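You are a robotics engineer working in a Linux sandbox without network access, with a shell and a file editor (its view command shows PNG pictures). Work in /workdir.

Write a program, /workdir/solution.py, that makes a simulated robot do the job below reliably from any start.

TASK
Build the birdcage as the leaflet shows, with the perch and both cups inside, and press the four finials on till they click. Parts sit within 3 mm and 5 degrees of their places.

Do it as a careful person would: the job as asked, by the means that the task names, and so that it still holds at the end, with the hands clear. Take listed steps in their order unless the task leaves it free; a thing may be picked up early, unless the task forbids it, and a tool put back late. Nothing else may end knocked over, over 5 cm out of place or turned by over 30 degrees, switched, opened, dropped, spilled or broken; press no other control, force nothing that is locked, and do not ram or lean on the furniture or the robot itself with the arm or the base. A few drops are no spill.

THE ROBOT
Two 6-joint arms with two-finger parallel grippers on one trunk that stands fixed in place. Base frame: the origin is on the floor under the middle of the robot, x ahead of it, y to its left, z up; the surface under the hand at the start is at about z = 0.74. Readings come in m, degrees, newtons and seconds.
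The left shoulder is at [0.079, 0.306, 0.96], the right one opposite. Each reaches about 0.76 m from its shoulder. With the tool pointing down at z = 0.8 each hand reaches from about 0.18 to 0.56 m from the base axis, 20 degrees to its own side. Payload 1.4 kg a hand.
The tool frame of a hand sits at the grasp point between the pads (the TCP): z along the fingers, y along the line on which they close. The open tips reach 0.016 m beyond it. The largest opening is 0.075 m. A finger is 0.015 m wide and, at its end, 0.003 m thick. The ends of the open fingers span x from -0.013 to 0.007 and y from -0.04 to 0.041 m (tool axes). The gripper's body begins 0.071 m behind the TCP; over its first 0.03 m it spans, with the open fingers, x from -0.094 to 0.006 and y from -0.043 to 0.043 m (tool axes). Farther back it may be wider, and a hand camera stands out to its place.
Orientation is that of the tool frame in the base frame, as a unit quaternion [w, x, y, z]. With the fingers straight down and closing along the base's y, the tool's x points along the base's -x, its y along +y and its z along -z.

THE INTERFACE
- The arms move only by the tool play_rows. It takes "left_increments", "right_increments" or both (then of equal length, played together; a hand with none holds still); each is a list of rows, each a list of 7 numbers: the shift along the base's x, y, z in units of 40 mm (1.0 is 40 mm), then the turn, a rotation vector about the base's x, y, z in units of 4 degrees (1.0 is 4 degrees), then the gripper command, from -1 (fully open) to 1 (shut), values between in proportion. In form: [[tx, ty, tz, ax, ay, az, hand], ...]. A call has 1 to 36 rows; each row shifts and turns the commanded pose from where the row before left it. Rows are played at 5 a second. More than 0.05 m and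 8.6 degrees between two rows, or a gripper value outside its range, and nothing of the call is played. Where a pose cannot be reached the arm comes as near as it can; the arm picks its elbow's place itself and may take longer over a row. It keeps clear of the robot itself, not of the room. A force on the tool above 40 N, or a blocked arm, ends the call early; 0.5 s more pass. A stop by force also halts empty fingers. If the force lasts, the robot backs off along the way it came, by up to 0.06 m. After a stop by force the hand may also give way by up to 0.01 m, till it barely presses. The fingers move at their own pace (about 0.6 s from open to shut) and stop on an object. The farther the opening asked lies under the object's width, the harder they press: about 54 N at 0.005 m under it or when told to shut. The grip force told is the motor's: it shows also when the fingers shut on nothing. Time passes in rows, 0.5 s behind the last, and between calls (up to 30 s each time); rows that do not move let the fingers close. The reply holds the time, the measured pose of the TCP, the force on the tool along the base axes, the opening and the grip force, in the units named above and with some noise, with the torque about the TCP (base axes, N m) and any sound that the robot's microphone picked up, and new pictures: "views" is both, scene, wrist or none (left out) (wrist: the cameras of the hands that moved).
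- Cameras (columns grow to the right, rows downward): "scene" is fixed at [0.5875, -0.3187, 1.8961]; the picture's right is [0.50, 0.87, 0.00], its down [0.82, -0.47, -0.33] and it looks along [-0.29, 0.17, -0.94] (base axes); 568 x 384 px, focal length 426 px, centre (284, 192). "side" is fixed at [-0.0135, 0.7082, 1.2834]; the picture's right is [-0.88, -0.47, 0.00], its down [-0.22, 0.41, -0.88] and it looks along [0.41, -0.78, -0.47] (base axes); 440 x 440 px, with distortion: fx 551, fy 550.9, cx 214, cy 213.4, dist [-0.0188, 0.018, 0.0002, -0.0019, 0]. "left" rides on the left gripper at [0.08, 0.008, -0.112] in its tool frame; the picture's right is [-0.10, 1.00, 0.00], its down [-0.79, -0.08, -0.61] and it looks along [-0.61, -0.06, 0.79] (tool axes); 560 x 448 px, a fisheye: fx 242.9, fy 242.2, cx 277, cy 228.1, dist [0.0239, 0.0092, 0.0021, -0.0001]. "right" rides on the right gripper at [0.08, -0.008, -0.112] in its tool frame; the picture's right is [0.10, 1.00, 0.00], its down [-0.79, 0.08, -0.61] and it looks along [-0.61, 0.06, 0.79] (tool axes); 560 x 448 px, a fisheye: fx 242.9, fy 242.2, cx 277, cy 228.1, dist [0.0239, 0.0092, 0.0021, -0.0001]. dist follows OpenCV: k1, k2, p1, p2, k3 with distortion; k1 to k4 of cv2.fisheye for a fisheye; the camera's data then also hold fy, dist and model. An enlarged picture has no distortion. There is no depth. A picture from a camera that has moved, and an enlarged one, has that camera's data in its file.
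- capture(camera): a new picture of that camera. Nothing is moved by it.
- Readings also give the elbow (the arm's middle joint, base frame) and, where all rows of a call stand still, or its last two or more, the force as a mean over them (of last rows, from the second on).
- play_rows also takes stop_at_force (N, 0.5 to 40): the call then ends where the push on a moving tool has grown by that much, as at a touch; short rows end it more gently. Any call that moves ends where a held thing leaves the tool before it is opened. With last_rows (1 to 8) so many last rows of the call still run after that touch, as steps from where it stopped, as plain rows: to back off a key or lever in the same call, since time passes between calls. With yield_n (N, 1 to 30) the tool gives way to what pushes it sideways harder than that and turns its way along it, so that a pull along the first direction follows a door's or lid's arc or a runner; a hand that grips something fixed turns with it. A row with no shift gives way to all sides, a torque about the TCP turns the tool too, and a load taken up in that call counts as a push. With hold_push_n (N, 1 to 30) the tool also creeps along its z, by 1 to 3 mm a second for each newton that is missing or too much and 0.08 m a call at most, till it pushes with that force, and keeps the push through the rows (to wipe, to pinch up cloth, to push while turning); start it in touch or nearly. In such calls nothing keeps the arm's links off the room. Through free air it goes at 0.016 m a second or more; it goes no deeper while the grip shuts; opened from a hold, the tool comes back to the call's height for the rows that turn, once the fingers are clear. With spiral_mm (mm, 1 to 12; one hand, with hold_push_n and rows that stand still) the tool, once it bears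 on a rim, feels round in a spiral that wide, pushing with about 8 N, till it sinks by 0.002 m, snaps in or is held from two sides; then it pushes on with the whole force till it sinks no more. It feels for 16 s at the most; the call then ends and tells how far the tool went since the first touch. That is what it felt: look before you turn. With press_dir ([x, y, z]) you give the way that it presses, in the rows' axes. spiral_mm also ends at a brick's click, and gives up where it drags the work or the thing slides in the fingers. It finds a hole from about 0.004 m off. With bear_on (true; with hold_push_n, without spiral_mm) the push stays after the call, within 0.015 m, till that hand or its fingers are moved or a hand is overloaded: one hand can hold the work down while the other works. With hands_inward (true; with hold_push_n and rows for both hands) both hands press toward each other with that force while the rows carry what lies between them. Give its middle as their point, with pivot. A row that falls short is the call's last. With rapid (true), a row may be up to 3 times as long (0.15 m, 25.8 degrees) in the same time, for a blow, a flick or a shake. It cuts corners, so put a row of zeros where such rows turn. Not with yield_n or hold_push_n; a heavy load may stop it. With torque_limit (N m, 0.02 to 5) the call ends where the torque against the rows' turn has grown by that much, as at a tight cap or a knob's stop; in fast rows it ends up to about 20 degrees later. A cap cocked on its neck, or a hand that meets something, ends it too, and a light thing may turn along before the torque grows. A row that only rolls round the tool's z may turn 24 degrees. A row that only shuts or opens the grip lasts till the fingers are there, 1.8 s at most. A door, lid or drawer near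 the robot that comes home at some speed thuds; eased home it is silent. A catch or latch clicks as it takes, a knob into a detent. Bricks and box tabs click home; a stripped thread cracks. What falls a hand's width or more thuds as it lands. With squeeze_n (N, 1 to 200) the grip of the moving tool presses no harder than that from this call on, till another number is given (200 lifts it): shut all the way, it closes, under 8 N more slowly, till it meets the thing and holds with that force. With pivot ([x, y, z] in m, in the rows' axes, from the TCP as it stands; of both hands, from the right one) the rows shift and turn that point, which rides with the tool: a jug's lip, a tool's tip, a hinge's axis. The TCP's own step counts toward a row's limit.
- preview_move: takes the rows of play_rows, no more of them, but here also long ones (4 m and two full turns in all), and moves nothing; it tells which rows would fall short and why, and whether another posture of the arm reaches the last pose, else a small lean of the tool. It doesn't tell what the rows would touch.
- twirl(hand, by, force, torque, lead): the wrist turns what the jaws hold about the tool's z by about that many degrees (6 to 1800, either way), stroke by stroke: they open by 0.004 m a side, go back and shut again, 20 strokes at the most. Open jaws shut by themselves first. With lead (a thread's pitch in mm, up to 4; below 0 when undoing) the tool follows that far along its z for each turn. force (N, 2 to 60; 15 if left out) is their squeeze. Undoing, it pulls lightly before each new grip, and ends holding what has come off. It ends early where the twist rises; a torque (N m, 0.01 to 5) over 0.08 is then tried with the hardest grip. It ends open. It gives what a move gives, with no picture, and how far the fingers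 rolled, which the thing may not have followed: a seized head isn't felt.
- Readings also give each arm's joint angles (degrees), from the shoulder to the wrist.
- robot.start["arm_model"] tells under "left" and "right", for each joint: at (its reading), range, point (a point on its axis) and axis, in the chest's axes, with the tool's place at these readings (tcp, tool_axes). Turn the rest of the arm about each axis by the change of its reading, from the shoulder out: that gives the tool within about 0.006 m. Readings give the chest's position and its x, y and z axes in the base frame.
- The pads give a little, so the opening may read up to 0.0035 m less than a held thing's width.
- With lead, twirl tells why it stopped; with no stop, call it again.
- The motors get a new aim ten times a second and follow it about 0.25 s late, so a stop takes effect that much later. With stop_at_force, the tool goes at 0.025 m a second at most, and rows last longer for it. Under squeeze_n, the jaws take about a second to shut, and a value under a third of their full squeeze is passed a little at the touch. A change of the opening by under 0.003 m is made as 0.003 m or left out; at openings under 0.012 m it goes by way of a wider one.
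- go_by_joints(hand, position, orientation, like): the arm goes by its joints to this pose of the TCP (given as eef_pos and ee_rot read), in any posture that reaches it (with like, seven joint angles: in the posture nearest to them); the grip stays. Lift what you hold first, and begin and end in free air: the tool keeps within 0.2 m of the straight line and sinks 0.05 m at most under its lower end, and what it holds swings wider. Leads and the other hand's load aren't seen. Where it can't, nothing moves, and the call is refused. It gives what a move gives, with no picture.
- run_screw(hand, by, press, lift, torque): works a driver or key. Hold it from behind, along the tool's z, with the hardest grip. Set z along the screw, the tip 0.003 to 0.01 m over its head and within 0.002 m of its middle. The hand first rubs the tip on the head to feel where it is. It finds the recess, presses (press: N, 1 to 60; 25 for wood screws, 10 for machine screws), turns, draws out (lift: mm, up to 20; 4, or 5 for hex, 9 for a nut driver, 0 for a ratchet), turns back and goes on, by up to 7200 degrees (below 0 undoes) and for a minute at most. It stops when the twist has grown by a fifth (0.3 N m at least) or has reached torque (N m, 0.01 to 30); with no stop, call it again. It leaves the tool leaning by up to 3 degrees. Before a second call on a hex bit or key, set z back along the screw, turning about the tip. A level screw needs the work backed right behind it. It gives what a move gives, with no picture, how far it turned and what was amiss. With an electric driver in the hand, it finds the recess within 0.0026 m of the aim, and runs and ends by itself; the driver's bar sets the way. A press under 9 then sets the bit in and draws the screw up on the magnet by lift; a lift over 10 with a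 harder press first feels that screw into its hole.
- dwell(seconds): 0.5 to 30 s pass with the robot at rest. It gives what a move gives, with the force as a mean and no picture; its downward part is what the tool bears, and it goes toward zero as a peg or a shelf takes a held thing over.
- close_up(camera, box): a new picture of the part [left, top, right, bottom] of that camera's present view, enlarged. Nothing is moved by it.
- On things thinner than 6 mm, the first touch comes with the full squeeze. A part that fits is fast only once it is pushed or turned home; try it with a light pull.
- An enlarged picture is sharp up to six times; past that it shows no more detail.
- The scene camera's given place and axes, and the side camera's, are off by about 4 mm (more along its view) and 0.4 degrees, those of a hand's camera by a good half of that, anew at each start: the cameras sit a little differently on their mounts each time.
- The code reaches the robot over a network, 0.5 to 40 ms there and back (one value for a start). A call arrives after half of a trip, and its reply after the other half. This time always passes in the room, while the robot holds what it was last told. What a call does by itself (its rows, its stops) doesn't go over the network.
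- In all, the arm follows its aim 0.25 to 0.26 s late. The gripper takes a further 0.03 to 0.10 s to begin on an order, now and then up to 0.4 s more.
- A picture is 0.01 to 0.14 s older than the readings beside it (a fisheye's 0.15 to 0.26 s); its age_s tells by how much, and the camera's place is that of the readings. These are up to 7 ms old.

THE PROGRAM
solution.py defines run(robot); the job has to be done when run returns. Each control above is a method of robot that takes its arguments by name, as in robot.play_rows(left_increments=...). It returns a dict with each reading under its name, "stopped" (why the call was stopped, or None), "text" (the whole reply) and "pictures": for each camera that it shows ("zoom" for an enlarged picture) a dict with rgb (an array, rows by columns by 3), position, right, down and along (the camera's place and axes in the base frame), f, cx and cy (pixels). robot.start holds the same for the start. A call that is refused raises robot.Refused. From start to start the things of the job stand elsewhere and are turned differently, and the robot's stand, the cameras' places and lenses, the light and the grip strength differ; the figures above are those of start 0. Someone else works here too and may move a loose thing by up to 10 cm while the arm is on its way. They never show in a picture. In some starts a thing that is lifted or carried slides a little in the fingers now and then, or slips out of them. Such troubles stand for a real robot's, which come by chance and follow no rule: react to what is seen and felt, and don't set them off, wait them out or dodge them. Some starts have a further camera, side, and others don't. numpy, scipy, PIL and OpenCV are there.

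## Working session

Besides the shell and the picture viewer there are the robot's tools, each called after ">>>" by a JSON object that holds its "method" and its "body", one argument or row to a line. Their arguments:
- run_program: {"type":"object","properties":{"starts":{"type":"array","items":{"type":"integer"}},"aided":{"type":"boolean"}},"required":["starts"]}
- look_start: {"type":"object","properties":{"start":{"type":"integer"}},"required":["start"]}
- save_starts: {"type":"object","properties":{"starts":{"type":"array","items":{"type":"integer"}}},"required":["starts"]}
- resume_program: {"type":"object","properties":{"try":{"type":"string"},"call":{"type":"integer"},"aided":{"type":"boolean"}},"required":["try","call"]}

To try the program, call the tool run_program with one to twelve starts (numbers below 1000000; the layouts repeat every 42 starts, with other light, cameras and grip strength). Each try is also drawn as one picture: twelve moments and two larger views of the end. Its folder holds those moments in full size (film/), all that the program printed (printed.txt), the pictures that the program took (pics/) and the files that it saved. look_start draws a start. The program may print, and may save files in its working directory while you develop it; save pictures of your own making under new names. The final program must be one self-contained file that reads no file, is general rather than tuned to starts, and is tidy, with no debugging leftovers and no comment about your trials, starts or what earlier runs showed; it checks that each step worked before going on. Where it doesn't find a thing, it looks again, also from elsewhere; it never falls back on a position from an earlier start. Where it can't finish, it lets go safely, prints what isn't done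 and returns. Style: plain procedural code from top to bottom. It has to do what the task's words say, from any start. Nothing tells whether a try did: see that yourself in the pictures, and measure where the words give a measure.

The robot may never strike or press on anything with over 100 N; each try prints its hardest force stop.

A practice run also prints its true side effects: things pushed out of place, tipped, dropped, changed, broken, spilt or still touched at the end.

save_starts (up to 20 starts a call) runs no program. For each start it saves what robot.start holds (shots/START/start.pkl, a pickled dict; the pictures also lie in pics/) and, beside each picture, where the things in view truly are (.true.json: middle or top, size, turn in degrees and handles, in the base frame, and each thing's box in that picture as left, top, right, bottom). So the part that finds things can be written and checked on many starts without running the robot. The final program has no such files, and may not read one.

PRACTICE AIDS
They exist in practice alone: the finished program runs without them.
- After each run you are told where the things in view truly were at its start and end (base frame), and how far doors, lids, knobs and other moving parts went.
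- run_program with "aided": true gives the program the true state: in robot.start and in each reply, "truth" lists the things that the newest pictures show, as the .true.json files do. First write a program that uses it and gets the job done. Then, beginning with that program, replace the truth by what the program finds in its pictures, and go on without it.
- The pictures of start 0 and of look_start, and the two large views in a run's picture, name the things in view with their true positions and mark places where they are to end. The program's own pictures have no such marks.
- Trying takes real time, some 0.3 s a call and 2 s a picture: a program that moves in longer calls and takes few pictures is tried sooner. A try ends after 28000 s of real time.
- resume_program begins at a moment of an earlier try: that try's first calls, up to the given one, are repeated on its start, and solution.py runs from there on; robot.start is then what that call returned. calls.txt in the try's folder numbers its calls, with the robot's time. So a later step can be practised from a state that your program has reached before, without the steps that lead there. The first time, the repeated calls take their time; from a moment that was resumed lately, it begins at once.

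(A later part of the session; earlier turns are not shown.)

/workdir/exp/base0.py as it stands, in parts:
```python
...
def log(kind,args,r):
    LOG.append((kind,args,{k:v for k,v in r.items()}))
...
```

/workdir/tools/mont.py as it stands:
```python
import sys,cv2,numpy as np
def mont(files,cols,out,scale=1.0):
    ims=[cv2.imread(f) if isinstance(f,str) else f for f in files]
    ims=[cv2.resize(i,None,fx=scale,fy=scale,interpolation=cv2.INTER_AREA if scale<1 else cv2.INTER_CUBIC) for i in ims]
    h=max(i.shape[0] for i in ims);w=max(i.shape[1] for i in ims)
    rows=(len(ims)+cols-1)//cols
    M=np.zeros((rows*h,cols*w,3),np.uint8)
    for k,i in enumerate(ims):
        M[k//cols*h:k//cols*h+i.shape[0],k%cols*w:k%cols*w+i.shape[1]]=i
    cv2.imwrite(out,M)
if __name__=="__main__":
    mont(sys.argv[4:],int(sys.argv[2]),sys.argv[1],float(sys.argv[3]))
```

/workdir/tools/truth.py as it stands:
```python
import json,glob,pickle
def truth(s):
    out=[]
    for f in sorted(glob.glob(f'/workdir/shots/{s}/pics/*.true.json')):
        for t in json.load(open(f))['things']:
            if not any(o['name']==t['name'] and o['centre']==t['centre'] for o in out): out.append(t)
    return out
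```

>>> {"method": "run_program", "body": {
  "starts": [7,1,10,16],
  "aided": true
}}

```text
start 7: the program ran to its end; ended at 171 s after 57 calls; force stops 0; side effects: none; picture: runs/007_start7/film.png
truly, at the start (base frame, m): cage floor middle [0.396, -0.065, 0.752], turned -94.0 degrees; grooved post middle [0.387, 0.371, 0.829], turned -90.0 degrees; grooved post middle [0.443, 0.371, 0.829], turned -90.0 degrees; grooved post middle [0.387, 0.319, 0.829], turned -90.0 degrees; grooved post middle [0.443, 0.319, 0.829], turned -90.0 degrees; perch middle [0.3, 0.335, 0.787], turned -90.0 degrees; seed cup middle [0.258, 0.037, 0.756], turned 40.0 degrees; water cup middle [0.421, -0.288, 0.756], turned -167.0 degrees; short panel middle [0.405, 0.259, 0.81], turned 0.0 degrees; short panel middle [0.405, 0.213, 0.81], turned 0.0 degrees; long plain panel middle [0.405, 0.167, 0.81], turned 0.0 degrees; door panel middle [0.405, 0.121, 0.81], turned 0.0 degrees; cage roof middle [0.54, -0.484, 0.78], turned -66.0 degrees; finial middle [0.225, -0.289, 0.749], turned -140.0 degrees; finial middle [0.434, -0.223, 0.749], turned -85.0 degrees; finial middle [0.536, -0.055, 0.749], turned -148.0 degrees
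truly, at the end (base frame, m): cage floor middle [0.396, -0.065, 0.752], turned -94.0 degrees; grooved post middle [0.387, 0.371, 0.829], turned -90.0 degrees; grooved post middle [0.443, 0.371, 0.829], turned -90.0 degrees; grooved post middle [0.387, 0.319, 0.829], turned -90.0 degrees; grooved post middle [0.443, 0.319, 0.829], turned -90.0 degrees; perch middle [0.3, 0.335, 0.787], turned -90.0 degrees; seed cup middle [0.258, 0.037, 0.756], turned 40.0 degrees; water cup middle [0.421, -0.288, 0.756], turned -167.0 degrees; short panel middle [0.405, 0.259, 0.81], turned 0.0 degrees; short panel middle [0.405, 0.213, 0.81], turned 0.0 degrees; long plain panel middle [0.405, 0.167, 0.81], turned 0.0 degrees; door panel middle [0.405, 0.121, 0.81], turned 0.0 degrees; cage roof middle [0.54, -0.484, 0.78], turned -66.0 degrees; finial middle [0.225, -0.289, 0.749], turned -140.0 degrees; finial middle [0.434, -0.223, 0.749], turned -85.0 degrees; finial middle [0.536, -0.055, 0.749], turned -148.0 degrees
.4] [ 0.02 -0.52  1.05 -0.78  0.04 -0.21] [-2.1, -0.5, -1.1] None
right t 54.3 [-0.2  1.1  0.6] [ 0.35 -0.   -0.21  0.39 -0.32  0.14] [0.2, -0.8, 0.9] None
left t 60.6 [ 1.4 -1.  -0.1] [ 0.01  0.31 -0.33 -0.06 -0.08  0.16] [-1.4, 1.4, -1.5] None
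left t 65.4 [-1.3  1.1  0.3] [-0.04 -0.43  0.55 -0.14  0.16 -0.37] [-2.5, 2.1, -0.9] None
left t 72.8 [ 0.  -1.2 -0.5] [-0.03  0.38 -0.34  0.11 -0.26  0.25] [-1.1, 0.9, -1.0] None
left t 74.8 [-0.3 -1.3 -1.8] [-0.11  0.14  0.24 -0.33 -0.17 -0.32] [2.0, -0.8, 0.5] None
left t 82.0 [-0.1 -1.9 -1.4] [-0.21  0.46 -0.32 -0.02  0.14 -0.37] [-0.3, 0.7, -1.3] None
left t 88.4 [-2.8 -0.8  0.1] [-0.25 -0.18  0.22  0.14 -0.2  -0.26] [-1.1, 2.4, -0.6] None
left t 90.4 [-1.8 -1.7  1.2] [-0.33  0.14 -0.45  0.36 -0.11 -0.09] [3.2, -3.9, 1.6] None
left t 93.2 [-0.5  0.4  0.2] [ 0.1   0.11 -0.23  0.41 -0.2  -0.14] [2.5, -2.3, 1.4] None
left t 98.8 [0.5 0.4 0.9] [ 0.07  0.1  -0.37  0.35  0.04  0.04] [-1.9, 1.7, -0.7] None
left t 102.3 [-0.8 -1.2  0.8] [-0.15  0.2  -0.44  0.38 -0.22  0.2 ] [1.6, -2.3, 0.9] None
left t 106.7 [-1.  -0.5  0.2] [-0.2   0.12 -0.21  0.23  0.12 -0.49] [0.5, -1.0, -0.8] None
left t 109.7 [-0.8 -1.   1.2] [-0.16  0.04 -0.36  0.21  0.03 -0.23] [-2.3, 6.5, -1.6] None
left t 111.7 [-1.4 -0.1 -0.7] [-0.29  0.1   0.11  0.07  0.25 -0.21] [1.3, -1.1, 0.5] None
left t 114.9 [-0.1 -0.3  0.7] [-0.15 -0.05 -0.06  0.02  0.31  0.02] [-1.9, 2.7, -0.9] None
left t 117.5 [-0.3  1.1 -0.6] [ 0.   -0.28  0.5  -0.18  0.03  0.36] [-1.5, 0.2, -1.1] None
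left t 122.3 [-1.7 -1.   1.1] [-0.41 -0.17 -0.02  0.14  0.48 -0.62] [-2.5, 0.9, -0.7] None
left t 125.5 [-1.7 -0.6  0.6] [-0.29 -0.5   0.73 -0.47  0.18 -0.05] [-2.4, 1.9, -0.4] None
left t 129.1 [ 0.2 -0.3 -0.1] [ 0.01  0.38 -0.52  0.42 -0.08  0.19] [1.0, -1.0, 0.6] None
left t 132.2 [-0.2 -1.4  1.5] [ 0.04  0.6  -1.44  0.81 -0.53  0.14] [-3.9, 4.0, -1.8] None
left t 136.2 [ 0.1 -1.2 -0.8] [-0.4   0.48 -0.38  0.24  0.42 -0.27] [1.3, -0.7, 1.0] None
left t 142.2 [-0.1  0.7  0.2] [-0.04 -0.21  0.24 -0.12  0.35 -0.13] [-2.7, 0.0, -1.8] None
left t 150.0 [-1.8 -0.3 -0.4] [-0.16  0.    0.06  0.2  -0.16 -0.  ] [-1.4, 3.0, -2.5] None
left t 155.8 [-0.9 -0.1  1.4] [-0.22  0.16 -0.57  0.57  0.35 -0.38] [-1.2, 3.0, -1.3] None
left t 159.4 [-1.1 -0.7  1. ] [-0.04  0.07 -0.42  0.42 -0.33 -0.24] [0.4, -0.9, 0.6] None
left t 165.6 [-1.1 -1.   0.4] [-0.4   0.16 -0.25  0.41  0.16 -0.05] [-2.5, 0.2, -3.1] None
left t 171.3 [-2.   0.1 -1.4] [ 0.38 -0.05  0.26  0.06  0.04  0.41] [0.9, 0.1, 0.9] None

start 1: the program ran to its end; ended at 184 s after 60 calls; force stops 0; side effects: none; picture: runs/007_start1/film.png
truly, at the start (base frame, m): cage floor middle [0.443, -0.057, 0.752], turned 53.0 degrees; grooved post middle [0.387, 0.371, 0.829], turned -90.0 degrees; grooved post middle [0.443, 0.371, 0.829], turned -90.0 degrees; grooved post middle [0.387, 0.319, 0.829], turned -90.0 degrees; grooved post middle [0.443, 0.319, 0.829], turned -90.0 degrees; perch middle [0.3, 0.335, 0.787], turned -90.0 degrees; seed cup middle [0.246, -0.209, 0.756], turned 92.0 degrees; water cup middle [0.458, -0.286, 0.756], turned -42.0 degrees; short panel middle [0.405, 0.259, 0.81], turned 0.0 degrees; short panel middle [0.405, 0.213, 0.81], turned 0.0 degrees; long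 plain panel middle [0.405, 0.167, 0.81], turned 0.0 degrees; door panel middle [0.405, 0.121, 0.81], turned 0.0 degrees; cage roof middle [0.478, -0.464, 0.78], turned -160.0 degrees; finial middle [0.37, -0.304, 0.749], turned 87.0 degrees; finial middle [0.367, -0.222, 0.749], turned 95.0 degrees; finial middle [0.228, -0.04, 0.749], turned 15.0 degrees
truly, at the end (base frame, m): cage floor middle [0.443, -0.057, 0.752], turned 53.0 degrees; grooved post middle [0.387, 0.371, 0.829], turned -90.0 degrees; grooved post middle [0.443, 0.371, 0.829], turned -90.0 degrees; grooved post middle [0.387, 0.319, 0.829], turned -90.0 degrees; grooved post middle [0.443, 0.319, 0.829], turned -90.0 degrees; perch middle [0.3, 0.335, 0.787], turned -90.0 degrees; seed cup middle [0.246, -0.209, 0.756], turned 92.0 degrees; water cup middle [0.458, -0.286, 0.756], turned -42.0 degrees; short panel middle [0.405, 0.259, 0.81], turned 0.0 degrees; short panel middle [0.405, 0.213, 0.81], turned 0.0 degrees; long plain panel middle [0.405, 0.167, 0.81], turned 0.0 degrees; door panel middle [0.405, 0.121, 0.81], turned 0.0 degrees; cage roof middle [0.478, -0.464, 0.78], turned -160.0 degrees; finial middle [0.37, -0.304, 0.749], turned 87.0 degrees; finial middle [0.367, -0.222, 0.749], turned 95.0 degrees; finial middle [0.228, -0.04, 0.749], turned 15.0 degrees
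 -1.5] [ 0.11  0.03  0.32 -0.49  0.09 -0.35] [-2.0, 0.5, -1.0] None
right t 51.9 [0.4 2.6 1.1] [ 0.77 -0.25 -0.2   0.52 -0.58  0.91] [1.2, 0.3, 0.3] None
left t 59.2 [ 0.7 -1.6  0. ] [-0.39  0.21 -0.31 -0.08  0.31 -0.24] [-2.0, 0.0, -0.4] None
left t 69.6 [-0.3  0.6  0.8] [ 0.06 -0.29  0.31 -0.13 -0.02 -0.23] [0.0, 0.6, 0.4] None
left t 73.8 [0.5 0.4 0.2] [ 0.19  0.24 -0.36  0.38 -0.3   0.34] [1.3, -2.0, 0.7] None
left t 76.5 [-0.1  0.7 -1. ] [ 0.08  0.03  0.11  0.06 -0.1   0.06] [-1.8, 4.5, -2.2] None
left t 78.6 [-0.2  1.1 -0.2] [-0.03 -0.48  0.81 -0.51  0.19  0.29] [-0.6, 2.1, -0.4] None
left t 80.5 [ 1.5 -2.2 -0.9] [ 0.05  0.16 -0.03 -0.59 -0.28 -0.11] [-4.2, 4.9, -1.6] None
left t 83.5 [-2.1 -0.5 -2.2] [-0.22 -0.2   0.7  -0.33 -0.15 -0.04] [1.9, -2.2, 1.7] None
left t 88.6 [-0.1  0.8  1.3] [ 0.08 -0.04 -0.3   0.48  0.08 -0.32] [-0.2, -0.2, 1.3] None
left t 92.7 [ 1.  -0.6 -0.2] [ 0.04  0.17 -0.14 -0.12 -0.1   0.22] [-2.9, 2.1, -2.2] None
left t 98.0 [ 1.7 -0.7  1.1] [ 0.01  0.29 -0.67  0.16  0.21 -0.29] [-2.6, 0.8, -1.0] None
left t 101.5 [-1.2  1.1  0. ] [ 0.03 -0.18  0.25  0.14 -0.1   0.14] [-0.1, 0.7, -1.6] None
left t 106.1 [-0.6 -0.3 -0.4] [-0.09 -0.21  0.42 -0.39  0.02 -0.4 ] [-1.6, 2.3, -0.4] None
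left t 109.2 [ 0.  -1.1  0.3] [-0.12  0.49 -0.93  0.51  0.14 -0.12] [-4.1, 6.4, -2.8] None
left t 111.7 [ 2.5 -4.8 -1. ] [-0.34  0.84 -0.95 -0.3   0.32 -0.24] [2.4, -2.6, 0.9] None
left t 119.5 [-0.4  0.2 -1. ] [ 0.01  0.09  0.11 -0.01 -0.03  0.28] [-0.2, -0.9, 0.4] None
left t 129.1 [ 10.3 -13.2  -0.9] [ 0.01 -0.28  0.33 -4.23  0.   -0.06] [-5.2, 7.2, -3.8] None
left t 139.2 [-1.1  1.5 -0.8] [ 0.03 -0.42  0.89 -0.37 -0.1   0.19] [1.3, -3.9, 1.1] None
left t 145.7 [-0.4  0.9 -0.4] [ 0.12  0.29 -0.38  0.69 -0.02 -0.11] [1.0, -0.6, 1.4] None
left t 150.1 [-1.2 -0.3 -0.3] [-0.08 -0.39  0.67 -0.57 -0.22  0.09] [-1.7, 3.6, -1.2] None
left t 154.8 [-0.1 -1.   0.2] [-0.1  -0.16  0.17 -0.3   0.05 -0.28] [-3.0, 2.5, -0.1] None
left t 158.3 [-0.3  0.2 -0.2] [-0.01  0.13 -0.13  0.2   0.03 -0.18] [-0.2, -1.2, -0.9] None
left t 164.1 [-0.4 -0.2  0.4] [ 0.04  0.26 -0.57  0.69 -0.26  0.07] [1.3, -1.3, -0.2] None
left t 168.8 [ 0.2 -0.6 -0.5] [-0.12 -0.33  0.69 -0.71  0.31 -0.41] [-2.1, 2.7, -1.5] None
left t 172.3 [-0.5  0.5 -0.4] [ 0.02 -0.03  0.12  0.06 -0.07  0.06] [2.2, -2.8, 0.2] None
left t 178.6 [-0.2 -0.6  0. ] [-0.25  0.29 -0.28  0.31  0.14  0.1 ] [0.7, -0.6, 0.4] None
left t 184.3 [ 0.4 -1.7 -0.4] [-0.14 -0.23  0.17  0.13 -0.22 -0.17] [0.7, 1.1, 0.9] None

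start 10: the program ran to its end; ended at 195 s after 61 calls; force stops 0; side effects: none; picture: runs/007_start10/film.png
truly, at the start (base frame, m): cage floor middle [0.319, 0.04, 0.752], turned -10.0 degrees; grooved post middle [0.387, 0.421, 0.829], turned -90.0 degrees; grooved post middle [0.443, 0.421, 0.829], turned -90.0 degrees; grooved post middle [0.387, 0.369, 0.829], turned -90.0 degrees; grooved post middle [0.443, 0.369, 0.829], turned -90.0 degrees; perch middle [0.3, 0.385, 0.787], turned -90.0 degrees; seed cup middle [0.57, -0.038, 0.756], turned 12.0 degrees; water cup middle [0.499, -0.13, 0.756], turned 119.0 degrees; short panel middle [0.405, 0.309, 0.81], turned 0.0 degrees; short panel middle [0.405, 0.263, 0.81], turned 0.0 degrees; long plain panel middle [0.405, 0.217, 0.81], turned 0.0 degrees; door panel middle [0.405, 0.171, 0.81], turned 0.0 degrees; cage roof middle [0.535, -0.389, 0.78], turned 172.0 degrees; finial middle [0.272, -0.151, 0.749], turned 43.0 degrees; finial middle [0.368, -0.217, 0.749], turned 160.0 degrees; finial middle [0.351, -0.166, 0.749], turned -91.0 degrees
truly, at the end (base frame, m): cage floor middle [0.319, 0.04, 0.752], turned -10.0 degrees; grooved post middle [0.387, 0.421, 0.829], turned -90.0 degrees; grooved post middle [0.443, 0.421, 0.829], turned -90.0 degrees; grooved post middle [0.387, 0.369, 0.829], turned -90.0 degrees; grooved post middle [0.443, 0.369, 0.829], turned -90.0 degrees; perch middle [0.3, 0.385, 0.787], turned -90.0 degrees; seed cup middle [0.57, -0.038, 0.756], turned 12.0 degrees; water cup middle [0.499, -0.13, 0.756], turned 119.0 degrees; short panel middle [0.405, 0.309, 0.81], turned 0.0 degrees; short panel middle [0.405, 0.263, 0.81],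 turned 0.0 degrees; long plain panel middle [0.405, 0.217, 0.81], turned 0.0 degrees; door panel middle [0.405, 0.171, 0.81], turned 0.0 degrees; cage roof middle [0.535, -0.389, 0.78], turned 172.0 degrees; finial middle [0.272, -0.151, 0.749], turned 43.0 degrees; finial middle [0.368, -0.217, 0.749], turned 160.0 degrees; finial middle [0.351, -0.166, 0.749], turned -91.0 degrees
 [-0.5  0.  -0.1] [ 0.2  -0.13  0.14 -0.01 -0.28  0.18] [-2.4, -1.0, -3.9] None
right t 57.3 [-0.1  0.2 -0.2] [-0.02 -0.03  0.04  0.02  0.01  0.12] [1.5, 0.0, 1.7] None
left t 64.0 [-0.4  0.2  0.6] [ 0.08 -0.18  0.07  0.04 -0.16 -0.06] [0.3, 0.9, 0.1] None
left t 70.1 [-1.7 -0.8 -0.2] [-0.13 -0.37  0.59 -0.41 -0.33  0.08] [-2.2, 1.8, -0.9] None
left t 73.5 [ 0.   0.4 -0.8] [-0.09 -0.07  0.11 -0.16  0.37  0.03] [0.3, 0.9, -0.2] None
left t 77.4 [-0.8 -0.1  0.9] [ 0.1  -0.25  0.16 -0.06 -0.43  0.19] [-0.2, 0.7, 1.3] None
left t 80.6 [-0.2  0.8 -1.5] [-0.06  0.01  0.17 -0.12  0.45  0.28] [-1.3, 0.3, -1.4] None
left t 83.5 [-1.2 -0.6 -0.6] [-0.38 -0.25  0.4  -0.28  0.2  -0.48] [0.1, 0.2, -1.3] None
left t 86.1 [-0.7  0.3  0.5] [-0.23 -0.41  0.33 -0.11  0.52 -0.4 ] [-1.0, 1.4, 0.6] None
left t 89.0 [-0.9  0.4  0.5] [ 0.07 -0.49  0.71 -0.45 -0.31  0.07] [0.5, -0.1, 1.7] None
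left t 95.8 [-0.3  0.2 -1.2] [ 0.03  0.07  0.18 -0.06 -0.07  0.09] [1.0, -1.5, 0.9] None
left t 102.3 [-0.1 -0.7  1.6] [-0.12 -0.26  0.02 -0.09  0.05  0.26] [-3.2, 2.2, -0.6] None
left t 108.7 [-0.7 -0.5 -0.3] [-0.05  0.41 -0.42  0.41 -0.15 -0.22] [0.9, -1.7, 0.0] None
left t 112.0 [-0.4  0.9 -0.5] [ 0.02 -0.45  0.79 -0.45  0.09  0.3 ] [1.8, -1.4, 1.3] None
left t 119.8 [-0.2  0.6 -0.1] [ 0.19  0.04  0.01  0.03 -0.08  0.6 ] [0.4, -0.5, 0.8] None
left t 124.7 [0.7 0.6 0.5] [ 0.04  0.1  -0.34  0.23  0.21  0.21] [-2.4, 1.8, -1.1] None
left t 128.9 [ 0.4 -0.5  0.1] [-0.09  0.16 -0.26  0.14  0.1   0.14] [2.4, -2.7, -0.8] None
left t 140.4 [-1.   0.2  0.3] [-0.04 -0.34  0.47 -0.2  -0.09 -0.09] [-0.9, 0.5, 0.0] None
left t 150.6 [-1.4  0.6 -1. ] [-0.09 -0.04  0.28 -0.02 -0.04  0.12] [0.9, 0.2, -0.9] None
left t 152.8 [0.5 0.1 0.6] [-0.08  0.08 -0.31  0.24  0.33 -0.04] [-0.9, 1.6, -0.2] None
left t 158.7 [-0.4  0.3 -0.7] [ 0.02  0.1   0.05  0.07 -0.05  0.02] [0.5, -1.6, 0.3] None
left t 160.9 [-0.1  1.2  1.3] [ 0.08 -0.13 -0.13  0.46 -0.03  0.25] [1.1, -0.5, 0.2] None
left t 162.8 [-0.2 -0.  -0.3] [-0.11 -0.21  0.37 -0.37  0.21 -0.09] [-1.2, 3.0, -1.5] None
left t 168.6 [-1.8  0.4 -0.6] [-0.12 -0.4   0.83 -0.42 -0.1   0.18] [-0.9, 1.8, -0.4] None
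left t 180.0 [ 0.2 -0.1 -0.3] [-0.27  0.04 -0.02 -0.12  0.37 -0.46] [1.2, 0.2, 1.4] None
left t 182.8 [-0.2 -0.3  0.2] [-0.01  0.1  -0.17  0.25 -0.11  0.43] [-2.0, 0.3, -0.8] None
left t 189.3 [-1.1  0.1  0. ] [ 0.17 -0.15  0.16  0.09 -0.44  0.25] [1.8, -1.4, 1.3] None
left t 195.0 [-0.3 -1.   0.3] [-0.18 -0.2   0.01  0.17  0.12 -0.02] [1.2, 1.1, 1.4] None

start 16: the program ran to its end; ended at 154 s after 57 calls; force stops 0; side effects: none; picture: runs/007_start16/film.png
truly, at the start (base frame, m): cage floor middle [0.367, -0.026, 0.752], turned -93.0 degrees; grooved post middle [0.387, 0.371, 0.829], turned -90.0 degrees; grooved post middle [0.443, 0.371, 0.829], turned -90.0 degrees; grooved post middle [0.387, 0.319, 0.829], turned -90.0 degrees; grooved post middle [0.443, 0.319, 0.829], turned -90.0 degrees; perch middle [0.3, 0.335, 0.787], turned -90.0 degrees; seed cup middle [0.498, -0.025, 0.756], turned 173.0 degrees; water cup middle [0.357, -0.221, 0.756], turned 10.0 degrees; short panel middle [0.405, 0.259, 0.81], turned 0.0 degrees; short panel middle [0.405, 0.213, 0.81], turned 0.0 degrees; long plain panel middle [0.405, 0.167, 0.81], turned 0.0 degrees; door panel middle [0.405, 0.121, 0.81], turned 0.0 degrees; cage roof middle [0.571, -0.431, 0.78], turned -145.0 degrees; finial middle [0.231, 0.042, 0.749], turned -51.0 degrees; finial middle [0.397, -0.161, 0.749], turned -164.0 degrees; finial middle [0.232, -0.113, 0.749], turned -19.0 degrees
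truly, at the end (base frame, m): cage floor middle [0.367, -0.026, 0.752], turned -93.0 degrees; grooved post middle [0.387, 0.371, 0.829], turned -90.0 degrees; grooved post middle [0.443, 0.371, 0.829], turned -90.0 degrees; grooved post middle [0.387, 0.319, 0.829], turned -90.0 degrees; grooved post middle [0.443, 0.319, 0.829], turned -90.0 degrees; perch middle [0.3, 0.335, 0.787], turned -90.0 degrees; seed cup middle [0.498, -0.025, 0.756], turned 173.0 degrees; water cup middle [0.357, -0.221, 0.756], turned 10.0 degrees; short panel middle [0.405, 0.259, 0.81], turned 0.0 degrees; short panel middle [0.405, 0.213, 0.81], turned 0.0 degrees; long plain panel middle [0.405, 0.167, 0.81], turned 0.0 degrees; door panel middle [0.405, 0.121, 0.81], turned 0.0 degrees; cage roof middle [0.571, -0.431, 0.78], turned -145.0 degrees; finial middle [0.231, 0.042, 0.749], turned -51.0 degrees; finial middle [0.397, -0.161, 0.749], turned -164.0 degrees; finial middle [0.232, -0.113, 0.749], turned -19.0 degrees
  0.3  1.3] [ 0.09 -0.26 -0.05 -0.04 -0.02 -0.04] [-1.7, 0.1, -1.7] None
right t 55.5 [ 0.   2.6 -0.6] [ 0.69 -0.58  0.42  0.08 -0.51  0.58] [1.7, -1.2, 1.7] None
left t 62.9 [ 0.   1.3 -0.3] [ 0.22  0.05 -0.08  0.24  0.18  0.43] [0.9, 0.3, 0.1] None
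left t 66.7 [-0.1 -0.5 -0.5] [-0.05 -0.3   0.56 -0.57 -0.07 -0.12] [-1.6, 0.2, -1.3] None
left t 70.0 [-1.5  0.1 -0.1] [-0.04 -0.19  0.35 -0.08 -0.28 -0.08] [-3.2, 4.9, -1.5] None
left t 72.6 [ 0.6  1.4 -0.5] [ 0.09  0.06 -0.07  0.15  0.29 -0.06] [-0.5, -0.2, -2.0] None
left t 75.8 [-1.  -0.2 -0.8] [-0.08  0.18 -0.13  0.27 -0.11 -0.11] [2.5, -3.0, 0.7] None
left t 82.1 [0.3 0.4 0.1] [ 0.   -0.19  0.23 -0.25  0.22 -0.29] [1.1, -0.8, 0.0] None
left t 83.9 [ 0.  -0.5 -1.2] [ 0.06  0.09  0.19 -0.28 -0.17 -0.28] [2.0, -0.1, -0.1] None
left t 87.1 [-0.9  0.7  0.4] [-0.07 -0.21  0.22  0.03  0.02 -0.08] [-0.9, 2.1, -1.4] None
left t 89.6 [ 0.1 -0.2  0.7] [-0.18 -0.08 -0.07  0.01  0.25  0.18] [-0.5, -1.2, 0.6] None
left t 92.2 [-1.5  0.7  0.5] [-0.03 -0.41  0.5  -0.15 -0.19 -0.19] [-0.4, 2.0, 0.1] None
left t 95.8 [-0.9  0.3  1.1] [-0.21 -0.28  0.12  0.09  0.23 -0.02] [1.0, -2.9, 1.7] None
left t 98.3 [-0.9 -0.2  0.4] [-0.13 -0.17  0.17 -0.04  0.07  0.02] [1.9, -2.3, 2.2] None
left t 100.7 [-1.  -0.1  1.4] [-0.11 -0.18 -0.01  0.17  0.01 -0.13] [2.3, -3.7, 0.8] None
left t 104.5 [-0.6  0.4 -0.6] [ 0.06  0.23 -0.24  0.46 -0.17 -0.14] [1.1, -2.5, -0.1] None
left t 109.1 [-0.3 -0.6  0.3] [-0.11 -0.28  0.33 -0.43  0.12 -0.42] [-1.5, 1.0, -0.9] None
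left t 112.6 [-1.2  0.3  0.2] [ 0.08 -0.34  0.29 -0.11 -0.45 -0.11] [0.1, 0.2, -0.6] None
left t 117.6 [-0.4 -0.4 -0.4] [-0.11 -0.3   0.56 -0.47  0.12 -0.11] [1.5, -0.8, 0.4] None
left t 119.8 [-2.5  1.6  0.3] [-0.18 -0.55  0.82 -0.17  0.1  -0.26] [2.6, -4.8, 0.3] None
left t 122.1 [-0.9  0.1  1.5] [-0.17 -0.77  1.03 -0.69  0.32 -0.31] [-1.4, 3.7, -0.9] None
left t 126.3 [-0.6 -0.3  0.3] [-0.14  0.18 -0.28  0.34  0.04 -0.01] [1.7, -1.4, 2.0] None
left t 133.3 [-0.5  0.   0.3] [-0.03  0.02 -0.09  0.18 -0.    0.27] [-2.3, 0.7, -0.6] None
left t 135.9 [-0.1  2.  -0.6] [ 0.21 -0.26  0.36 -0.01  0.11  0.48] [-0.1, 0.7, -1.5] None
left t 138.2 [-1.1 -0.2  1.3] [-0.1  -0.45  0.36 -0.15 -0.04 -0.33] [-2.5, 1.4, -0.5] None
left t 145.2 [-1.7  0.9  0. ] [-0.08 -0.25  0.13  0.29  0.09 -0.26] [1.4, -1.7, 0.4] None
left t 148.5 [-1.9 -0.1  0.9] [-0.23 -0.43  0.21  0.14  0.05  0.12] [-1.0, 0.6, -1.4] None
left t 154.3 [-0.4  1.3  0.4] [ 0.15  0.4  -0.35  0.14  0.05  0.35] [1.2, 1.2, 0.7] None
```

```bash
cd /workdir; ls runs
```

```text
004_start7
005_start7
006_start7
007_start1
007_start10
007_start16
007_start7
```

```bash
cd /workdir
mkdir -p src; cat > src/10_geometry.py <<'E'
"""Build the birdcage of the leaflet with two arms, guided by models fitted to the pictures."""
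import itertools

import cv2
import numpy as np
from scipy.spatial import ConvexHull
from scipy.spatial.transform import Rotation

MM = 0.001
DEG = np.pi / 180
TABLE = 0.74
X, Y, Z = np.eye(3)
RNG = np.random.default_rng(1)


# ---------------------------------------------------------------- geometry

def unit(v):
    return v / np.maximum(np.linalg.norm(v, axis=-1, keepdims=True), 1e-12)


def norm(v):
    return np.linalg.norm(v, axis=-1)


def turn(vector):
    """The pose that turns about the origin by a rotation vector."""
    T = np.eye(4)
    T[:3, :3] = cv2.Rodrigues(np.array(vector, float))[0]
    return T


def shift(*vector):
    T = np.eye(4)
    T[:3, 3] = np.ravel(vector)
    return T


def about(point, vector):
    return shift(point) @ turn(vector) @ shift(-np.asarray(point))


def place(x, y, z, yaw=0.0):
    return shift(x, y, z) @ turn(yaw * Z)


def inv(T):
    return np.linalg.inv(T)


def apply(T, points):
    return np.asarray(points) @ T[:3, :3].T + T[:3, 3]


def rotation_of(T):
    return Rotation.from_matrix(T[:3, :3]).as_rotvec()


def yaw_of(T):
    return np.arctan2(T[1, 0] - T[0, 1], T[0, 0] + T[1, 1])


def angle(a, b):
    return np.arccos(np.clip(unit(a) @ unit(b), -1, 1))


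def wrap(a, period=2 * np.pi):
    return (a + period / 2) % period - period / 2


def twist(vector):
    """The pose of a small motion (shift, turn about the base's origin)."""
    v, w = np.asarray(vector[:3]), np.asarray(vector[3:])
    return shift(v + np.cross(w, v) / 2 + np.cross(w, np.cross(w, v)) / 6) @ turn(w)


def freedom(T, shifts=(0, 0, 0), turns=(0, 0, 0)):
    """Twists along and about the axes of a frame, scaled by their spreads (mm, degrees)."""
    rows = [np.r_[T[:3, k] * s * MM, 0, 0, 0] for k, s in enumerate(shifts) if s]
    rows += [np.r_[np.cross(T[:3, 3], T[:3, k]), T[:3, k]] * s * DEG for k, s in enumerate(turns) if s]
    return np.array(rows).reshape(-1, 6)


E
cat > src/20_shapes.py <<'E'
# ---------------------------------------------------------------- shapes (in mm)

def shape():
    """Solids hide and block; edges and turned outlines are what a picture shows of them."""
    return {'solids': [], 'edges': [], 'turned': []}


def solid(part, corners):
    corners = np.array(corners, float) * MM
    planes = np.unique(ConvexHull(corners).equations.round(6), axis=0)
    middle = (corners.min(0) + corners.max(0)) / 2
    part['solids'].append({'planes': planes, 'corners': corners, 'middle': middle,
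                           'radius': norm(corners - middle).max()})


def edge(part, a, b, face1, face2, colour, step=3.0):
    """A straight outer edge between two faces, given by their normals."""
    a, b = np.array(a, float), np.array(b, float)
    count = max(3, int(norm(b - a) / step))
    for s in (np.arange(count) + 1) / (count + 1):
        part['edges'].append(np.r_[(a + s * (b - a)) * MM, unit(b - a), face1, face2, COLOURS.index(colour)])


def box(part, low, high, colour=None, step=3.0, skip=()):
    """A box; with a colour it has edges too, except round the faces in skip (as '-z')."""
    solid(part, list(itertools.product(*zip(low, high))))
    for k in range(3 if colour else 0):
        i, j = (k + 1) % 3, (k + 2) % 3
        for si, sj in itertools.product((0, 1), repeat=2):
            if '-+'[si] + 'xyz'[i] in skip or '-+'[sj] + 'xyz'[j] in skip:
                continue
            a, b = np.array(low, float), np.array(high, float)
            a[i] = b[i] = (low, high)[si][i]
            a[j] = b[j] = (low, high)[sj][j]
            edge(part, a, b, np.eye(3)[i] * (2 * si - 1), np.eye(3)[j] * (2 * sj - 1), colour, step)


def outline(part, corners, z, face, colour, step=3.0):
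    """The rim of a level face: its corners go round with the material on their left."""
    for a, b in zip(corners, corners[1:] + corners[:1]):
        edge(part, (*a, z), (*b, z), face, unit(np.array([b[1] - a[1], a[0] - b[0], 0.0])), colour, step)


def square_hole(part, x, y, z, width, colour):
    h = width / 2
    outline(part, [(x - h, y - h), (x - h, y + h), (x + h, y + h), (x + h, y - h)], z, Z, colour, 2.0)


def circle(part, middle, radius, face, wall, colour, count=24, axis=Z):
    """A round edge; face and wall are normals as (outward, along the axis)."""
    u = np.roll(axis, 1)
    for a in np.arange(count) * 2 * np.pi / count:
        out = u * np.cos(a) + np.cross(axis, u) * np.sin(a)
        part['edges'].append(np.r_[(np.array(middle) + radius * out) * MM, np.cross(axis, out),
                                   face[0] * out + face[1] * axis, wall[0] * out + wall[1] * axis,
                                   COLOURS.index(colour)])


def turned(part, middle, profile, colour, axis=Z, step=1.5):
    """A convex body of revolution; profile lists (radius, height) from its foot up."""
    u, profile = np.roll(axis, 1), np.array(profile, float)
    ring = [u * np.cos(a) + np.cross(axis, u) * np.sin(a) for a in np.arange(12) * np.pi / 6]
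    solid(part, [np.array(middle) + r * out + h * axis for r, h in profile for out in ring])
    for a, b in zip(profile, profile[1:]):
        count = max(1, int(norm(b - a) / step))
        normal = unit(np.array([b[1] - a[1], a[0] - b[0]]))
        for s in (np.arange(count) + 0.5) / count:
            r, h = a + s * (b - a)
            part['turned'].append(np.r_[(np.array(middle) + h * axis) * MM, axis, r * MM, normal,
                                        COLOURS.index(colour)])


def finish(part):
    part['edges'] = np.array(part['edges']).reshape(-1, 13)
    part['turned'] = np.array(part['turned']).reshape(-1, 10)
    return part


E
cat > src/40_vision.py <<'E'
# ---------------------------------------------------------------- pictures

def camera(picture):
    """A picture with its camera's pose as a matrix."""
    T = np.eye(4)
    u, _, v = np.linalg.svd(np.array([picture['right'], picture['down'], picture['along']]).T)
    T[:3, :3], T[:3, 3] = u @ v, picture['position']
    return dict(picture, T=T, fy=picture.get('fy', picture['f']), model=picture.get('model'), maps={})


def bend(cam, theta):
    return theta * (1 + sum(k * theta ** (2 * i + 2) for i, k in enumerate(cam['dist'])))


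def project(cam, points):
    p = (np.asarray(points) - cam['T'][:3, 3]) @ cam['T'][:3, :3]
    if cam['model'] == 'fisheye':
        r = np.hypot(p[..., 0], p[..., 1]) + 1e-12
        xy = p[..., :2] * (bend(cam, np.arctan2(r, p[..., 2])) / r)[..., None]
    else:
        xy = p[..., :2] / np.maximum(p[..., 2:], 1e-4)
        if cam['model'] == 'radial':
            k1, k2, p1, p2, k3 = cam['dist']
            x, y = np.clip(xy[..., 0], -2, 2), np.clip(xy[..., 1], -2, 2)
            r2 = x * x + y * y
            scale = 1 + r2 * (k1 + r2 * (k2 + r2 * k3))
            xy = np.stack([x * scale + 2 * p1 * x * y + p2 * (r2 + 2 * x * x),
                           y * scale + p1 * (r2 + 2 * y * y) + 2 * p2 * x * y], -1)
    return xy * [cam['f'], cam['fy']] + [cam['cx'] - 0.5, cam['cy'] - 0.5]


def ray(cam, pixels):
    xy = (np.asarray(pixels, float) - [cam['cx'] - 0.5, cam['cy'] - 0.5]) / [cam['f'], cam['fy']]
    r = norm(xy)[..., None] + 1e-12
    theta = np.arctan(r)
    if cam['model'] == 'fisheye':
        theta = r
        for _ in range(6):
            theta = theta * r / bend(cam, theta)
    return np.concatenate([xy / r * np.sin(theta), np.cos(theta)], -1) @ cam['T'][:3, :3].T


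def on_level(cam, pixels, z):
    d = ray(cam, pixels)
    return cam['T'][:3, 3] + d * (z - cam['T'][2, 3]) / np.minimum(d[..., 2:], -1e-6)


def in_frame(cam, pixels, border=3):
    rows, columns = cam['rgb'].shape[:2]
    inside = (pixels > border).all(-1) & (pixels < [columns - 1 - border, rows - 1 - border]).all(-1)
    if cam['model'] == 'fisheye':
        inside &= norm(pixels - [cam['cx'], cam['cy']]) < 272 - border
    return inside


def colour_map(cam, colour):
    """How well each pixel fits a material's colour, from 0 to 1."""
    if colour not in cam['maps']:
        if 'hsv' not in cam['maps']:
            smooth = cv2.GaussianBlur(cam['rgb'].astype(np.float32), (0, 0), 0.8)
            cam['maps']['hsv'] = cv2.cvtColor(smooth / 255, cv2.COLOR_RGB2HSV)
        hue, saturation, value = cv2.split(cam['maps']['hsv'])
        middle, width, soft, least, most, darkest, brightest = HUES[colour]
        fit = np.clip((width - np.abs(wrap(hue - middle, 360))) / soft + 1, 0, 1)
        fit *= np.clip(np.minimum(saturation - least, most - saturation) / 0.1 + 1, 0, 1)
        fit *= np.clip(np.minimum(value / darkest, brightest / (value + 1e-3)) * 2 - 1, 0, 1)
        cam['maps'][colour] = fit.astype(np.float32)
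    return cam['maps'][colour]


def toned(cam):
    """The picture on a scale that gives edges in the shade their due."""
    if 'toned' not in cam['maps']:
        cam['maps']['toned'] = cv2.GaussianBlur(np.sqrt(cam['rgb'].astype(np.float32) + 6), (0, 0), 0.7)
    return cam['maps']['toned']


def sample(image, pixels):
    flat = pixels.reshape(len(pixels), -1, 2).astype(np.float32)
    values = cv2.remap(image, flat[..., 0], flat[..., 1], cv2.INTER_LINEAR, borderMode=cv2.BORDER_REPLICATE)
    return values.reshape(pixels.shape[:-1] + image.shape[2:])


# ---------------------------------------------------------------- fitting shapes to pictures

def hidden(eye, points, bodies, grow=-0.25 * MM):
    """Which points the bodies, as (shape, pose), hide from the eye."""
    result = np.zeros(len(points), bool)
    for part, T in bodies:
        back = inv(T)
        start = apply(back, eye)
        way = apply(back, points) - start
        length2 = (way * way).sum(1)
        for s in part['solids']:
            to = s['middle'] - start
            along = np.clip(way @ to / length2, 0, 1)
            near = np.nonzero((norm(along[:, None] * way - to) < s['radius'] + abs(grow)) & ~result)[0]
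            if len(near):
                height = s['planes'][:, :3] @ start + s['planes'][:, 3] - grow - part.get('blur', 0)
                rate = way[near] @ s['planes'][:, :3].T
                t = -height / np.where(np.abs(rate) < 1e-12, 1e-12, rate)
                enter = np.where(rate < 0, t, 0).max(1)
                leave = np.where(rate >= 0, t, 1).min(1)
                result[near] = (enter < leave) & (enter < 1)
    return result


def outline_points(eye, part, T):
    """Points of a body's edges that face the eye: place, tangent, way into the material, colour, is-outline."""
    e = apply(inv(T), eye)
    p, tangent, n1, n2, colour = np.split(part['edges'], [3, 6, 9, 12], 1)
    view = unit(e - p)
    f1, f2 = (view * n1).sum(1), (view * n2).sum(1)
    front, other = np.where((f1 > f2)[:, None], n1, n2), np.where((f1 > f2)[:, None], n2, n1)
    inward = -unit(other - front * (other * front).sum(1, keepdims=True))
    rows = [np.c_[p, tangent, inward, colour, np.minimum(f1, f2) < 0][np.maximum(f1, f2) > 0.08]]
    middle, axis, r, nr, nz, colour = np.split(part['turned'], [3, 6, 7, 8, 9], 1)
    height = ((e - middle) * axis).sum(1, keepdims=True)
    across = e - middle - height * axis
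    cosine = (r - nz * height / np.maximum(nr, 1e-6)) / (norm(across)[:, None] + 1e-9)
    sine = np.sqrt(np.maximum(1 - cosine ** 2, 0))
    for sign in (1, -1):
        out = unit(across) * cosine + np.cross(axis, unit(across)) * sine * sign
        p, normal = middle + r * out, nr * out + nz * axis
        rows.append(np.c_[p, unit(np.cross(normal, e - p)), -normal, colour, np.ones(len(p))][sine[:, 0] > 0.1])
    rows = np.vstack(rows)
    rows[:, :3] = apply(T, rows[:, :3])
    rows[:, 3:6], rows[:, 6:9] = rows[:, 3:6] @ T[:3, :3].T, rows[:, 6:9] @ T[:3, :3].T
    return rows


def expected_edges(cam, bodies, others, twists):
    """Where a picture should show the bodies' edges, and how the twists would move them."""
    eye = cam['T'][:3, 3]
    rows = np.vstack([outline_points(eye, part, T) for part, T in bodies])
    rows = rows[in_frame(cam, project(cam, rows[:, :3]))]
    rows = rows[~hidden(eye, rows[:, :3], bodies + others)]
    p = rows[:, :3]
    pixels = project(cam, p)
    slope = np.stack([project(cam, p + 1e-5 * a) - pixels for a in (X, Y, Z)], -1) / 1e-5
    along = np.einsum('nij,nj->ni', slope, rows[:, 3:6])
    across = unit(along)[:, ::-1] * [1, -1]
    across *= np.sign(np.einsum('nij,nj,ni->n', slope, rows[:, 6:9], across) + 1e-12)[:, None]
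    motion = twists[None, :, :3] + np.cross(twists[None, :, 3:], p[:, None])
    keep = norm(along) > 0.2 * np.linalg.norm(slope, axis=(1, 2))
    return {'pixels': pixels[keep], 'across': across[keep], 'colour': rows[keep, 9].astype(int),
            'outer': rows[keep, 10] > 0, 'moves': np.einsum('nij,nmj->nim', slope, motion)[keep], 'points': p[keep]}


def edge_maps(cam, colour, level):
    """For 16 directions, how strong an edge with this colour on its inner side lies near each spot."""
    key = (colour, level)
    if key not in cam['maps']:
        if level == 0:
            gx, gy = (cv2.Sobel(toned(cam), cv2.CV_32F, *d, scale=0.125) for d in ((1, 0), (0, 1)))
            xx, xy, yy = (gx * gx).sum(-1), (gx * gy).sum(-1), (gy * gy).sum(-1)
            total, fit, maps = xx + yy + 1e-9, colour_map(cam, COLOURS[colour]), []
            strength = total / (total + FAINT ** 2)
            for c, s in zip(np.cos(np.arange(16) * np.pi / 8), np.sin(np.arange(16) * np.pi / 8)):
                share = (c * c * xx + 2 * c * s * xy + s * s * yy) / total
                inner = np.roll(fit, (-round(2 * s), -round(2 * c)), (0, 1))
                outer = np.roll(fit, (round(2 * s), round(2 * c)), (0, 1))
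                share *= share
                maps.append(strength * share * share * (0.1 + inner * (0.9 - 0.3 * outer)))
        else:
            finer = edge_maps(cam, colour, level - 1)
            maps = [cv2.dilate(m, np.ones((2, 2)), anchor=(0, 0))[::2, ::2] for m in finer['sharp']]
        soft = [cv2.GaussianBlur(cv2.dilate(m, np.ones((3, 3))), (0, 0), 0.8) + 0.3 * m for m in maps]
        cam['maps'][key] = {'sharp': maps, 'soft': np.array(soft)}
    return cam['maps'][key]


def search(views, count=600):
    """The amounts of the twists that lay the expected edges best on the pictures' edges."""
    picks = [RNG.permutation(len(e['pixels']))[:260] for _, e in views]
    moves = np.vstack([np.einsum('ni,nim->nm', e['across'][k], e['moves'][k]) for (_, e), k in zip(views, picks)])
    metric = moves.T @ moves / len(moves)
    size = len(metric)
    top = int(np.clip(np.log2(np.sqrt(np.trace(metric)) / 1.5 + 1e-9), 0, 4))
    guesses = np.vstack([np.zeros(size), RNG.normal(size=(3 * count, size)) * 1.2])
    for level in [top] + list(range(top, -1, -1)) + [0]:
        score = -0.004 * (guesses ** 2).sum(1)
        for (cam, e), pick in zip(views, picks):
            for colour in np.unique(e['colour'][pick]):
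                k = pick[e['colour'][pick] == colour]
                maps = edge_maps(cam, colour, level)['soft']
                bins = np.round(np.arctan2(e['across'][k, 1], e['across'][k, 0]) / (np.pi / 8)).astype(int) % 16
                u, v = (np.clip((e['pixels'][k, i] + 0.5 + guesses @ e['moves'][k, i].T) / 2 ** level,
                                0, maps.shape[2 - i] - 1).astype(int) for i in (0, 1))
                score += maps[bins, v, u].sum(1) / len(moves)
        best = guesses[np.argsort(-score)[:count // 15]]
        spread = np.linalg.cholesky(inv(metric * size / (1.3 * 2 ** level) ** 2 + 3 * np.eye(size)))
        steps = RNG.normal(size=(count, size)) @ spread.T * RNG.uniform(0.3, 1.2, (count, 1))
        guesses = np.vstack([best, best[(RNG.random(count) ** 2 * len(best)).astype(int)] + steps])
    return best[0]


def measure(cam, e, reach):
    """How far across each expected edge the picture's edge lies (pixels), and how clear it is."""
    steps = np.arange(-reach - 1.5, reach + 1.6, 0.5)
    along = e['across'][:, ::-1] * [1, -1]
    line = e['pixels'][:, None] + steps[:, None] * e['across'][:, None]
    profile = sum(sample(toned(cam), line + k * along[:, None]) for k in (-2, -1, 0, 1, 2)) / 5
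    slope = norm(profile[:, 2:] - profile[:, :-2])
    inner = np.zeros(line.shape[:2])
    for colour in np.unique(e['colour']):
        k = e['colour'] == colour
        inner[k] = sample(colour_map(cam, COLOURS[colour]), line[k] + 2 * e['across'][k, None])
    a, b, c = slope[:, :-2], slope[:, 1:-1], slope[:, 2:]
    offset = steps[2:-2] + 0.25 * (a - c) / np.minimum(a - 2 * b + c, -1e-9)
    clear = np.where((b >= a) & (b > c), b * b / (b * b + FAINT ** 2), 0) * (0.25 + 0.75 * inner[:, 2:-2])
    pick = (clear * b ** 0.3 * np.exp(-(steps[2:-2] / reach) ** 2)).argmax(1)
    rows = np.arange(len(pick))
    return np.clip(offset[rows, pick], -reach - 1, reach + 1), clear[rows, pick]


def fit(cams, bodies, twists, others=(), wide=True):
    """Move the bodies together, along the twists, onto their edges in the pictures.

    Gives the motion, the share of the edges that were found, their number and what is still unsure."""
    amounts, size = np.zeros(len(twists)), len(twists)
    result = {'move': np.eye(4), 'share': 0.0, 'count': 0, 'unsure': twists, 'amounts': amounts}
    for reach in [0] * (2 if wide else 0) + [3, 2, 1.5, 1.5]:
        move = twist(amounts @ twists)
        moved = [(part, move @ T) for part, T in bodies]
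        views = [(cam, expected_edges(cam, moved, list(others) + cam.get('blocks', []), twists)) for cam in cams]
        views = [(cam, e) for cam, e in views if len(e['pixels']) > 3]
        if sum(len(e['pixels']) for _, e in views) < 12:
            return result
        if reach == 0:
            scale = 0.35 if amounts.any() else 1.0
            amounts = amounts + scale * search([(cam, dict(e, moves=e['moves'] * scale)) for cam, e in views])
            continue
        offset, clear = np.hstack([measure(cam, e, reach) for cam, e in views])
        moves = np.vstack([np.einsum('ni,nim->nm', e['across'], e['moves']) for _, e in views])
        step = np.zeros(size)
        for width in (reach, reach / 2, reach / 3, reach / 3):
            weight = clear / (1 + ((offset - moves @ step) / width) ** 2) ** 2 / PIXEL_NOISE ** 2
            information = (moves.T * weight) @ moves + np.eye(size)
            step = np.linalg.solve(information, moves.T @ (weight * offset) - amounts)
        amounts = amounts + step
    found = clear * (np.abs(offset - moves @ step) < 0.9)
    return {'move': twist(amounts @ twists), 'share': found.mean(), 'count': len(found), 'amounts': amounts,
            'unsure': np.linalg.cholesky(inv(information)).T @ twists}


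E
cat > src/15_colours.py <<'E'
# Hue, its half width and soft rim (degrees); least and most saturation; least and most brightness.
HUES = {'teal': (176, 30, 15, 0.25, 1.0, 0.06, 9), 'red': (0, 12, 8, 0.62, 1.0, 0.12, 9),
        'blue': (222, 20, 12, 0.45, 1.0, 0.06, 9), 'yellow': (43, 10, 8, 0.7, 1.0, 0.15, 9),
        'wood': (27, 8, 6, 0.42, 1.0, 0.08, 9), 'cream': (45, 180, 1, 0.0, 0.42, 0.3, 9),
        'brown': (14, 14, 8, 0.3, 0.8, 0.03, 0.7), 'black': (0, 180, 1, 0.0, 1.0, 0.001, 0.22)}
COLOURS = list(HUES)
FAINT = 0.12         # an edge of this slope counts half
PIXEL_NOISE = 1.0


E
cat > tools/dev.py <<'E'
import glob,sys,pickle,time,json,os
sys.path.insert(0,'/workdir/tools')
for f in sorted(glob.glob('/workdir/src/*.py')): exec(compile(open(f).read(),f,'exec'))
from mont import mont
from truth import truth
np.set_printoptions(precision=4,suppress=True,linewidth=200)
def draw(cam,bodies,others=(),scale=1,im=None,col=(255,0,255),meas=False):
    if im is None: im=cv2.resize(cam['rgb'][...,::-1].copy(),None,fx=scale,fy=scale,interpolation=cv2.INTER_CUBIC)
    e=expected_edges(cam,list(bodies),list(others)+cam.get('blocks',[]),np.eye(6))
    if not len(e['pixels']): return im
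    o,c=measure(cam,e,2)
    for p,oo,cc in zip(e['pixels'],o,c):
        k=col if not meas else ((0,255,0) if abs(oo)<.9 and cc>.4 else (0,0,255))
        x,y=((p+.5)*scale-.5).round().astype(int); im[max(y,0):y+1+(scale>1),max(x,0):x+1+(scale>1)]=k
    return im
E
cat > /tmp/t.py <<'E'
exec(open('/workdir/tools/dev.py').read())
fl=shape(); box(fl,(-106,-81,0),(106,81,24),'teal',5)
for x in(-90,90):
    for y in(-65,65): square_hole(fl,x,y,24,15,'teal')
square_hole(fl,0,18,24,13,'teal')
for x in(-50,50): circle(fl,(x,-28,24),18.5,(0,1),(-1,0),'teal')
finish(fl)
res={}
for s in (7,1,10,16):
    L=pickle.load(open(f'runs/007_start{s}/log.pkl','rb'))
    t=[t for t in L[0][2]['truth'] if t['name']=='cage floor'][0]
    F=place(*t['centre'][:2],TABLE,t['yaw']*DEG); ims=[];res[s]=[]
    for k,a,r in L:
        if k=='play': last=r
        if k=='cap':
            cam=camera(r['pictures'][a]); t0=time.time()
            tw=freedom(cam['T'],(10,10,10),(3,3,3)) if a!='scene' else freedom(cam['T'],(4,4,6),(.4,.4,.4))
            f=fit([cam],[(fl,F)],tw); D=inv(cam['T'])@inv(f['move'])@cam['T']
            if s==7: print(a,'%.2f %d'%(f['share'],f['count']),(D[:3,3]*1000).round(1),(rotation_of(D)/DEG).round(2),round(time.time()-t0,2))
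            ims.append(draw(cam,[(fl,f['move']@F)],meas=True)); res[s].append((a,cam['T'],inv(f['move'])@cam['T'],f['share'],f['count'],f['unsure'],last))
    if s==7: mont(ims[:9],3,'my/m.png')
pickle.dump(res,open('my/cal.pkl','wb'))
E
python3 /tmp/t.py
```

```text
scene 0.94 382 [ 2.3  0.7 -3.7] [-0.14  0.31 -0.17] 0.19
right 0.91 418 [2.  3.2 2.3] [-0.6  -1.38 -2.65] 0.19
left 0.87 418 [6.5 7.1 5.6] [ 2.64 -0.51  3.  ] 0.17
left 0.90 368 [ 8.9 -4.2  2. ] [ 2.23 -2.28  0.36] 0.16
left 0.89 382 [ 4.5  6.6 12.1] [0.59 1.03 3.19] 0.17
left 0.88 332 [ 3.4  7.  10.7] [0.81 0.62 2.99] 0.15
left 0.90 391 [10.8 -4.3  3.4] [ 2.38 -2.79  0.75] 0.14
left 0.97 382 [11.1 -0.5 11.8] [ 1.65 -0.52  4.63] 0.15
left 0.98 382 [ 5.9  3.3 12.4] [0.94 0.74 4.26] 0.14
left 0.95 418 [9.1 2.6 8.3] [ 2.55 -0.74  4.2 ] 0.14
left 0.91 368 [ 7.9 -4.1  2.8] [ 2.24 -2.29  0.64] 0.15
left 0.82 418 [11.9  2.2  6. ] [ 3.16 -1.11  2.3 ] 0.14
left 0.90 372 [ 9.6 -4.3  3.6] [ 1.69 -3.08  0.14] 0.14
left 0.95 327 [10.8 -7.   3.9] [ 1.62 -3.66  0.7 ] 0.15
left 0.82 355 [10.4 -6.1  4.4] [ 1.48 -3.71  0.68] 0.15
left 0.96 378 [14.5 -3.3  3.2] [ 3.02 -2.25  1.31] 0.14
left 0.84 416 [11.9  2.1  4.7] [ 3.16 -2.28  1.59] 0.14
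left 0.86 372 [ 5.5 -2.6  4.5] [ 0.72 -2.87 -0.27] 0.14
left 0.93 332 [11.8 -4.3  4.4] [ 2.14 -3.2   0.88] 0.14
left 0.93 385 [12.4  4.2  6.8] [ 3.34 -1.56  2.37] 0.15
left 1.00 332 [10.7  0.7  8.6] [ 2.71 -0.87  3.29] 0.15
left 0.73 418 [6.5 7.5 5.4] [ 2.54 -0.29  2.99] 0.15
left 0.86 372 [ 4.5 -1.5  5.3] [ 1.17 -2.31  0.02] 0.15
left 0.98 382 [ 9.   2.2 12. ] [ 1.52 -0.08  4.6 ] 0.15
left 0.99 332 [12.  -3.6  3. ] [ 2.78 -2.19  1.12] 0.15
left 0.83 332 [ 8.9 -8.3  4.5] [ 0.97 -3.95  0.44] 0.15
```

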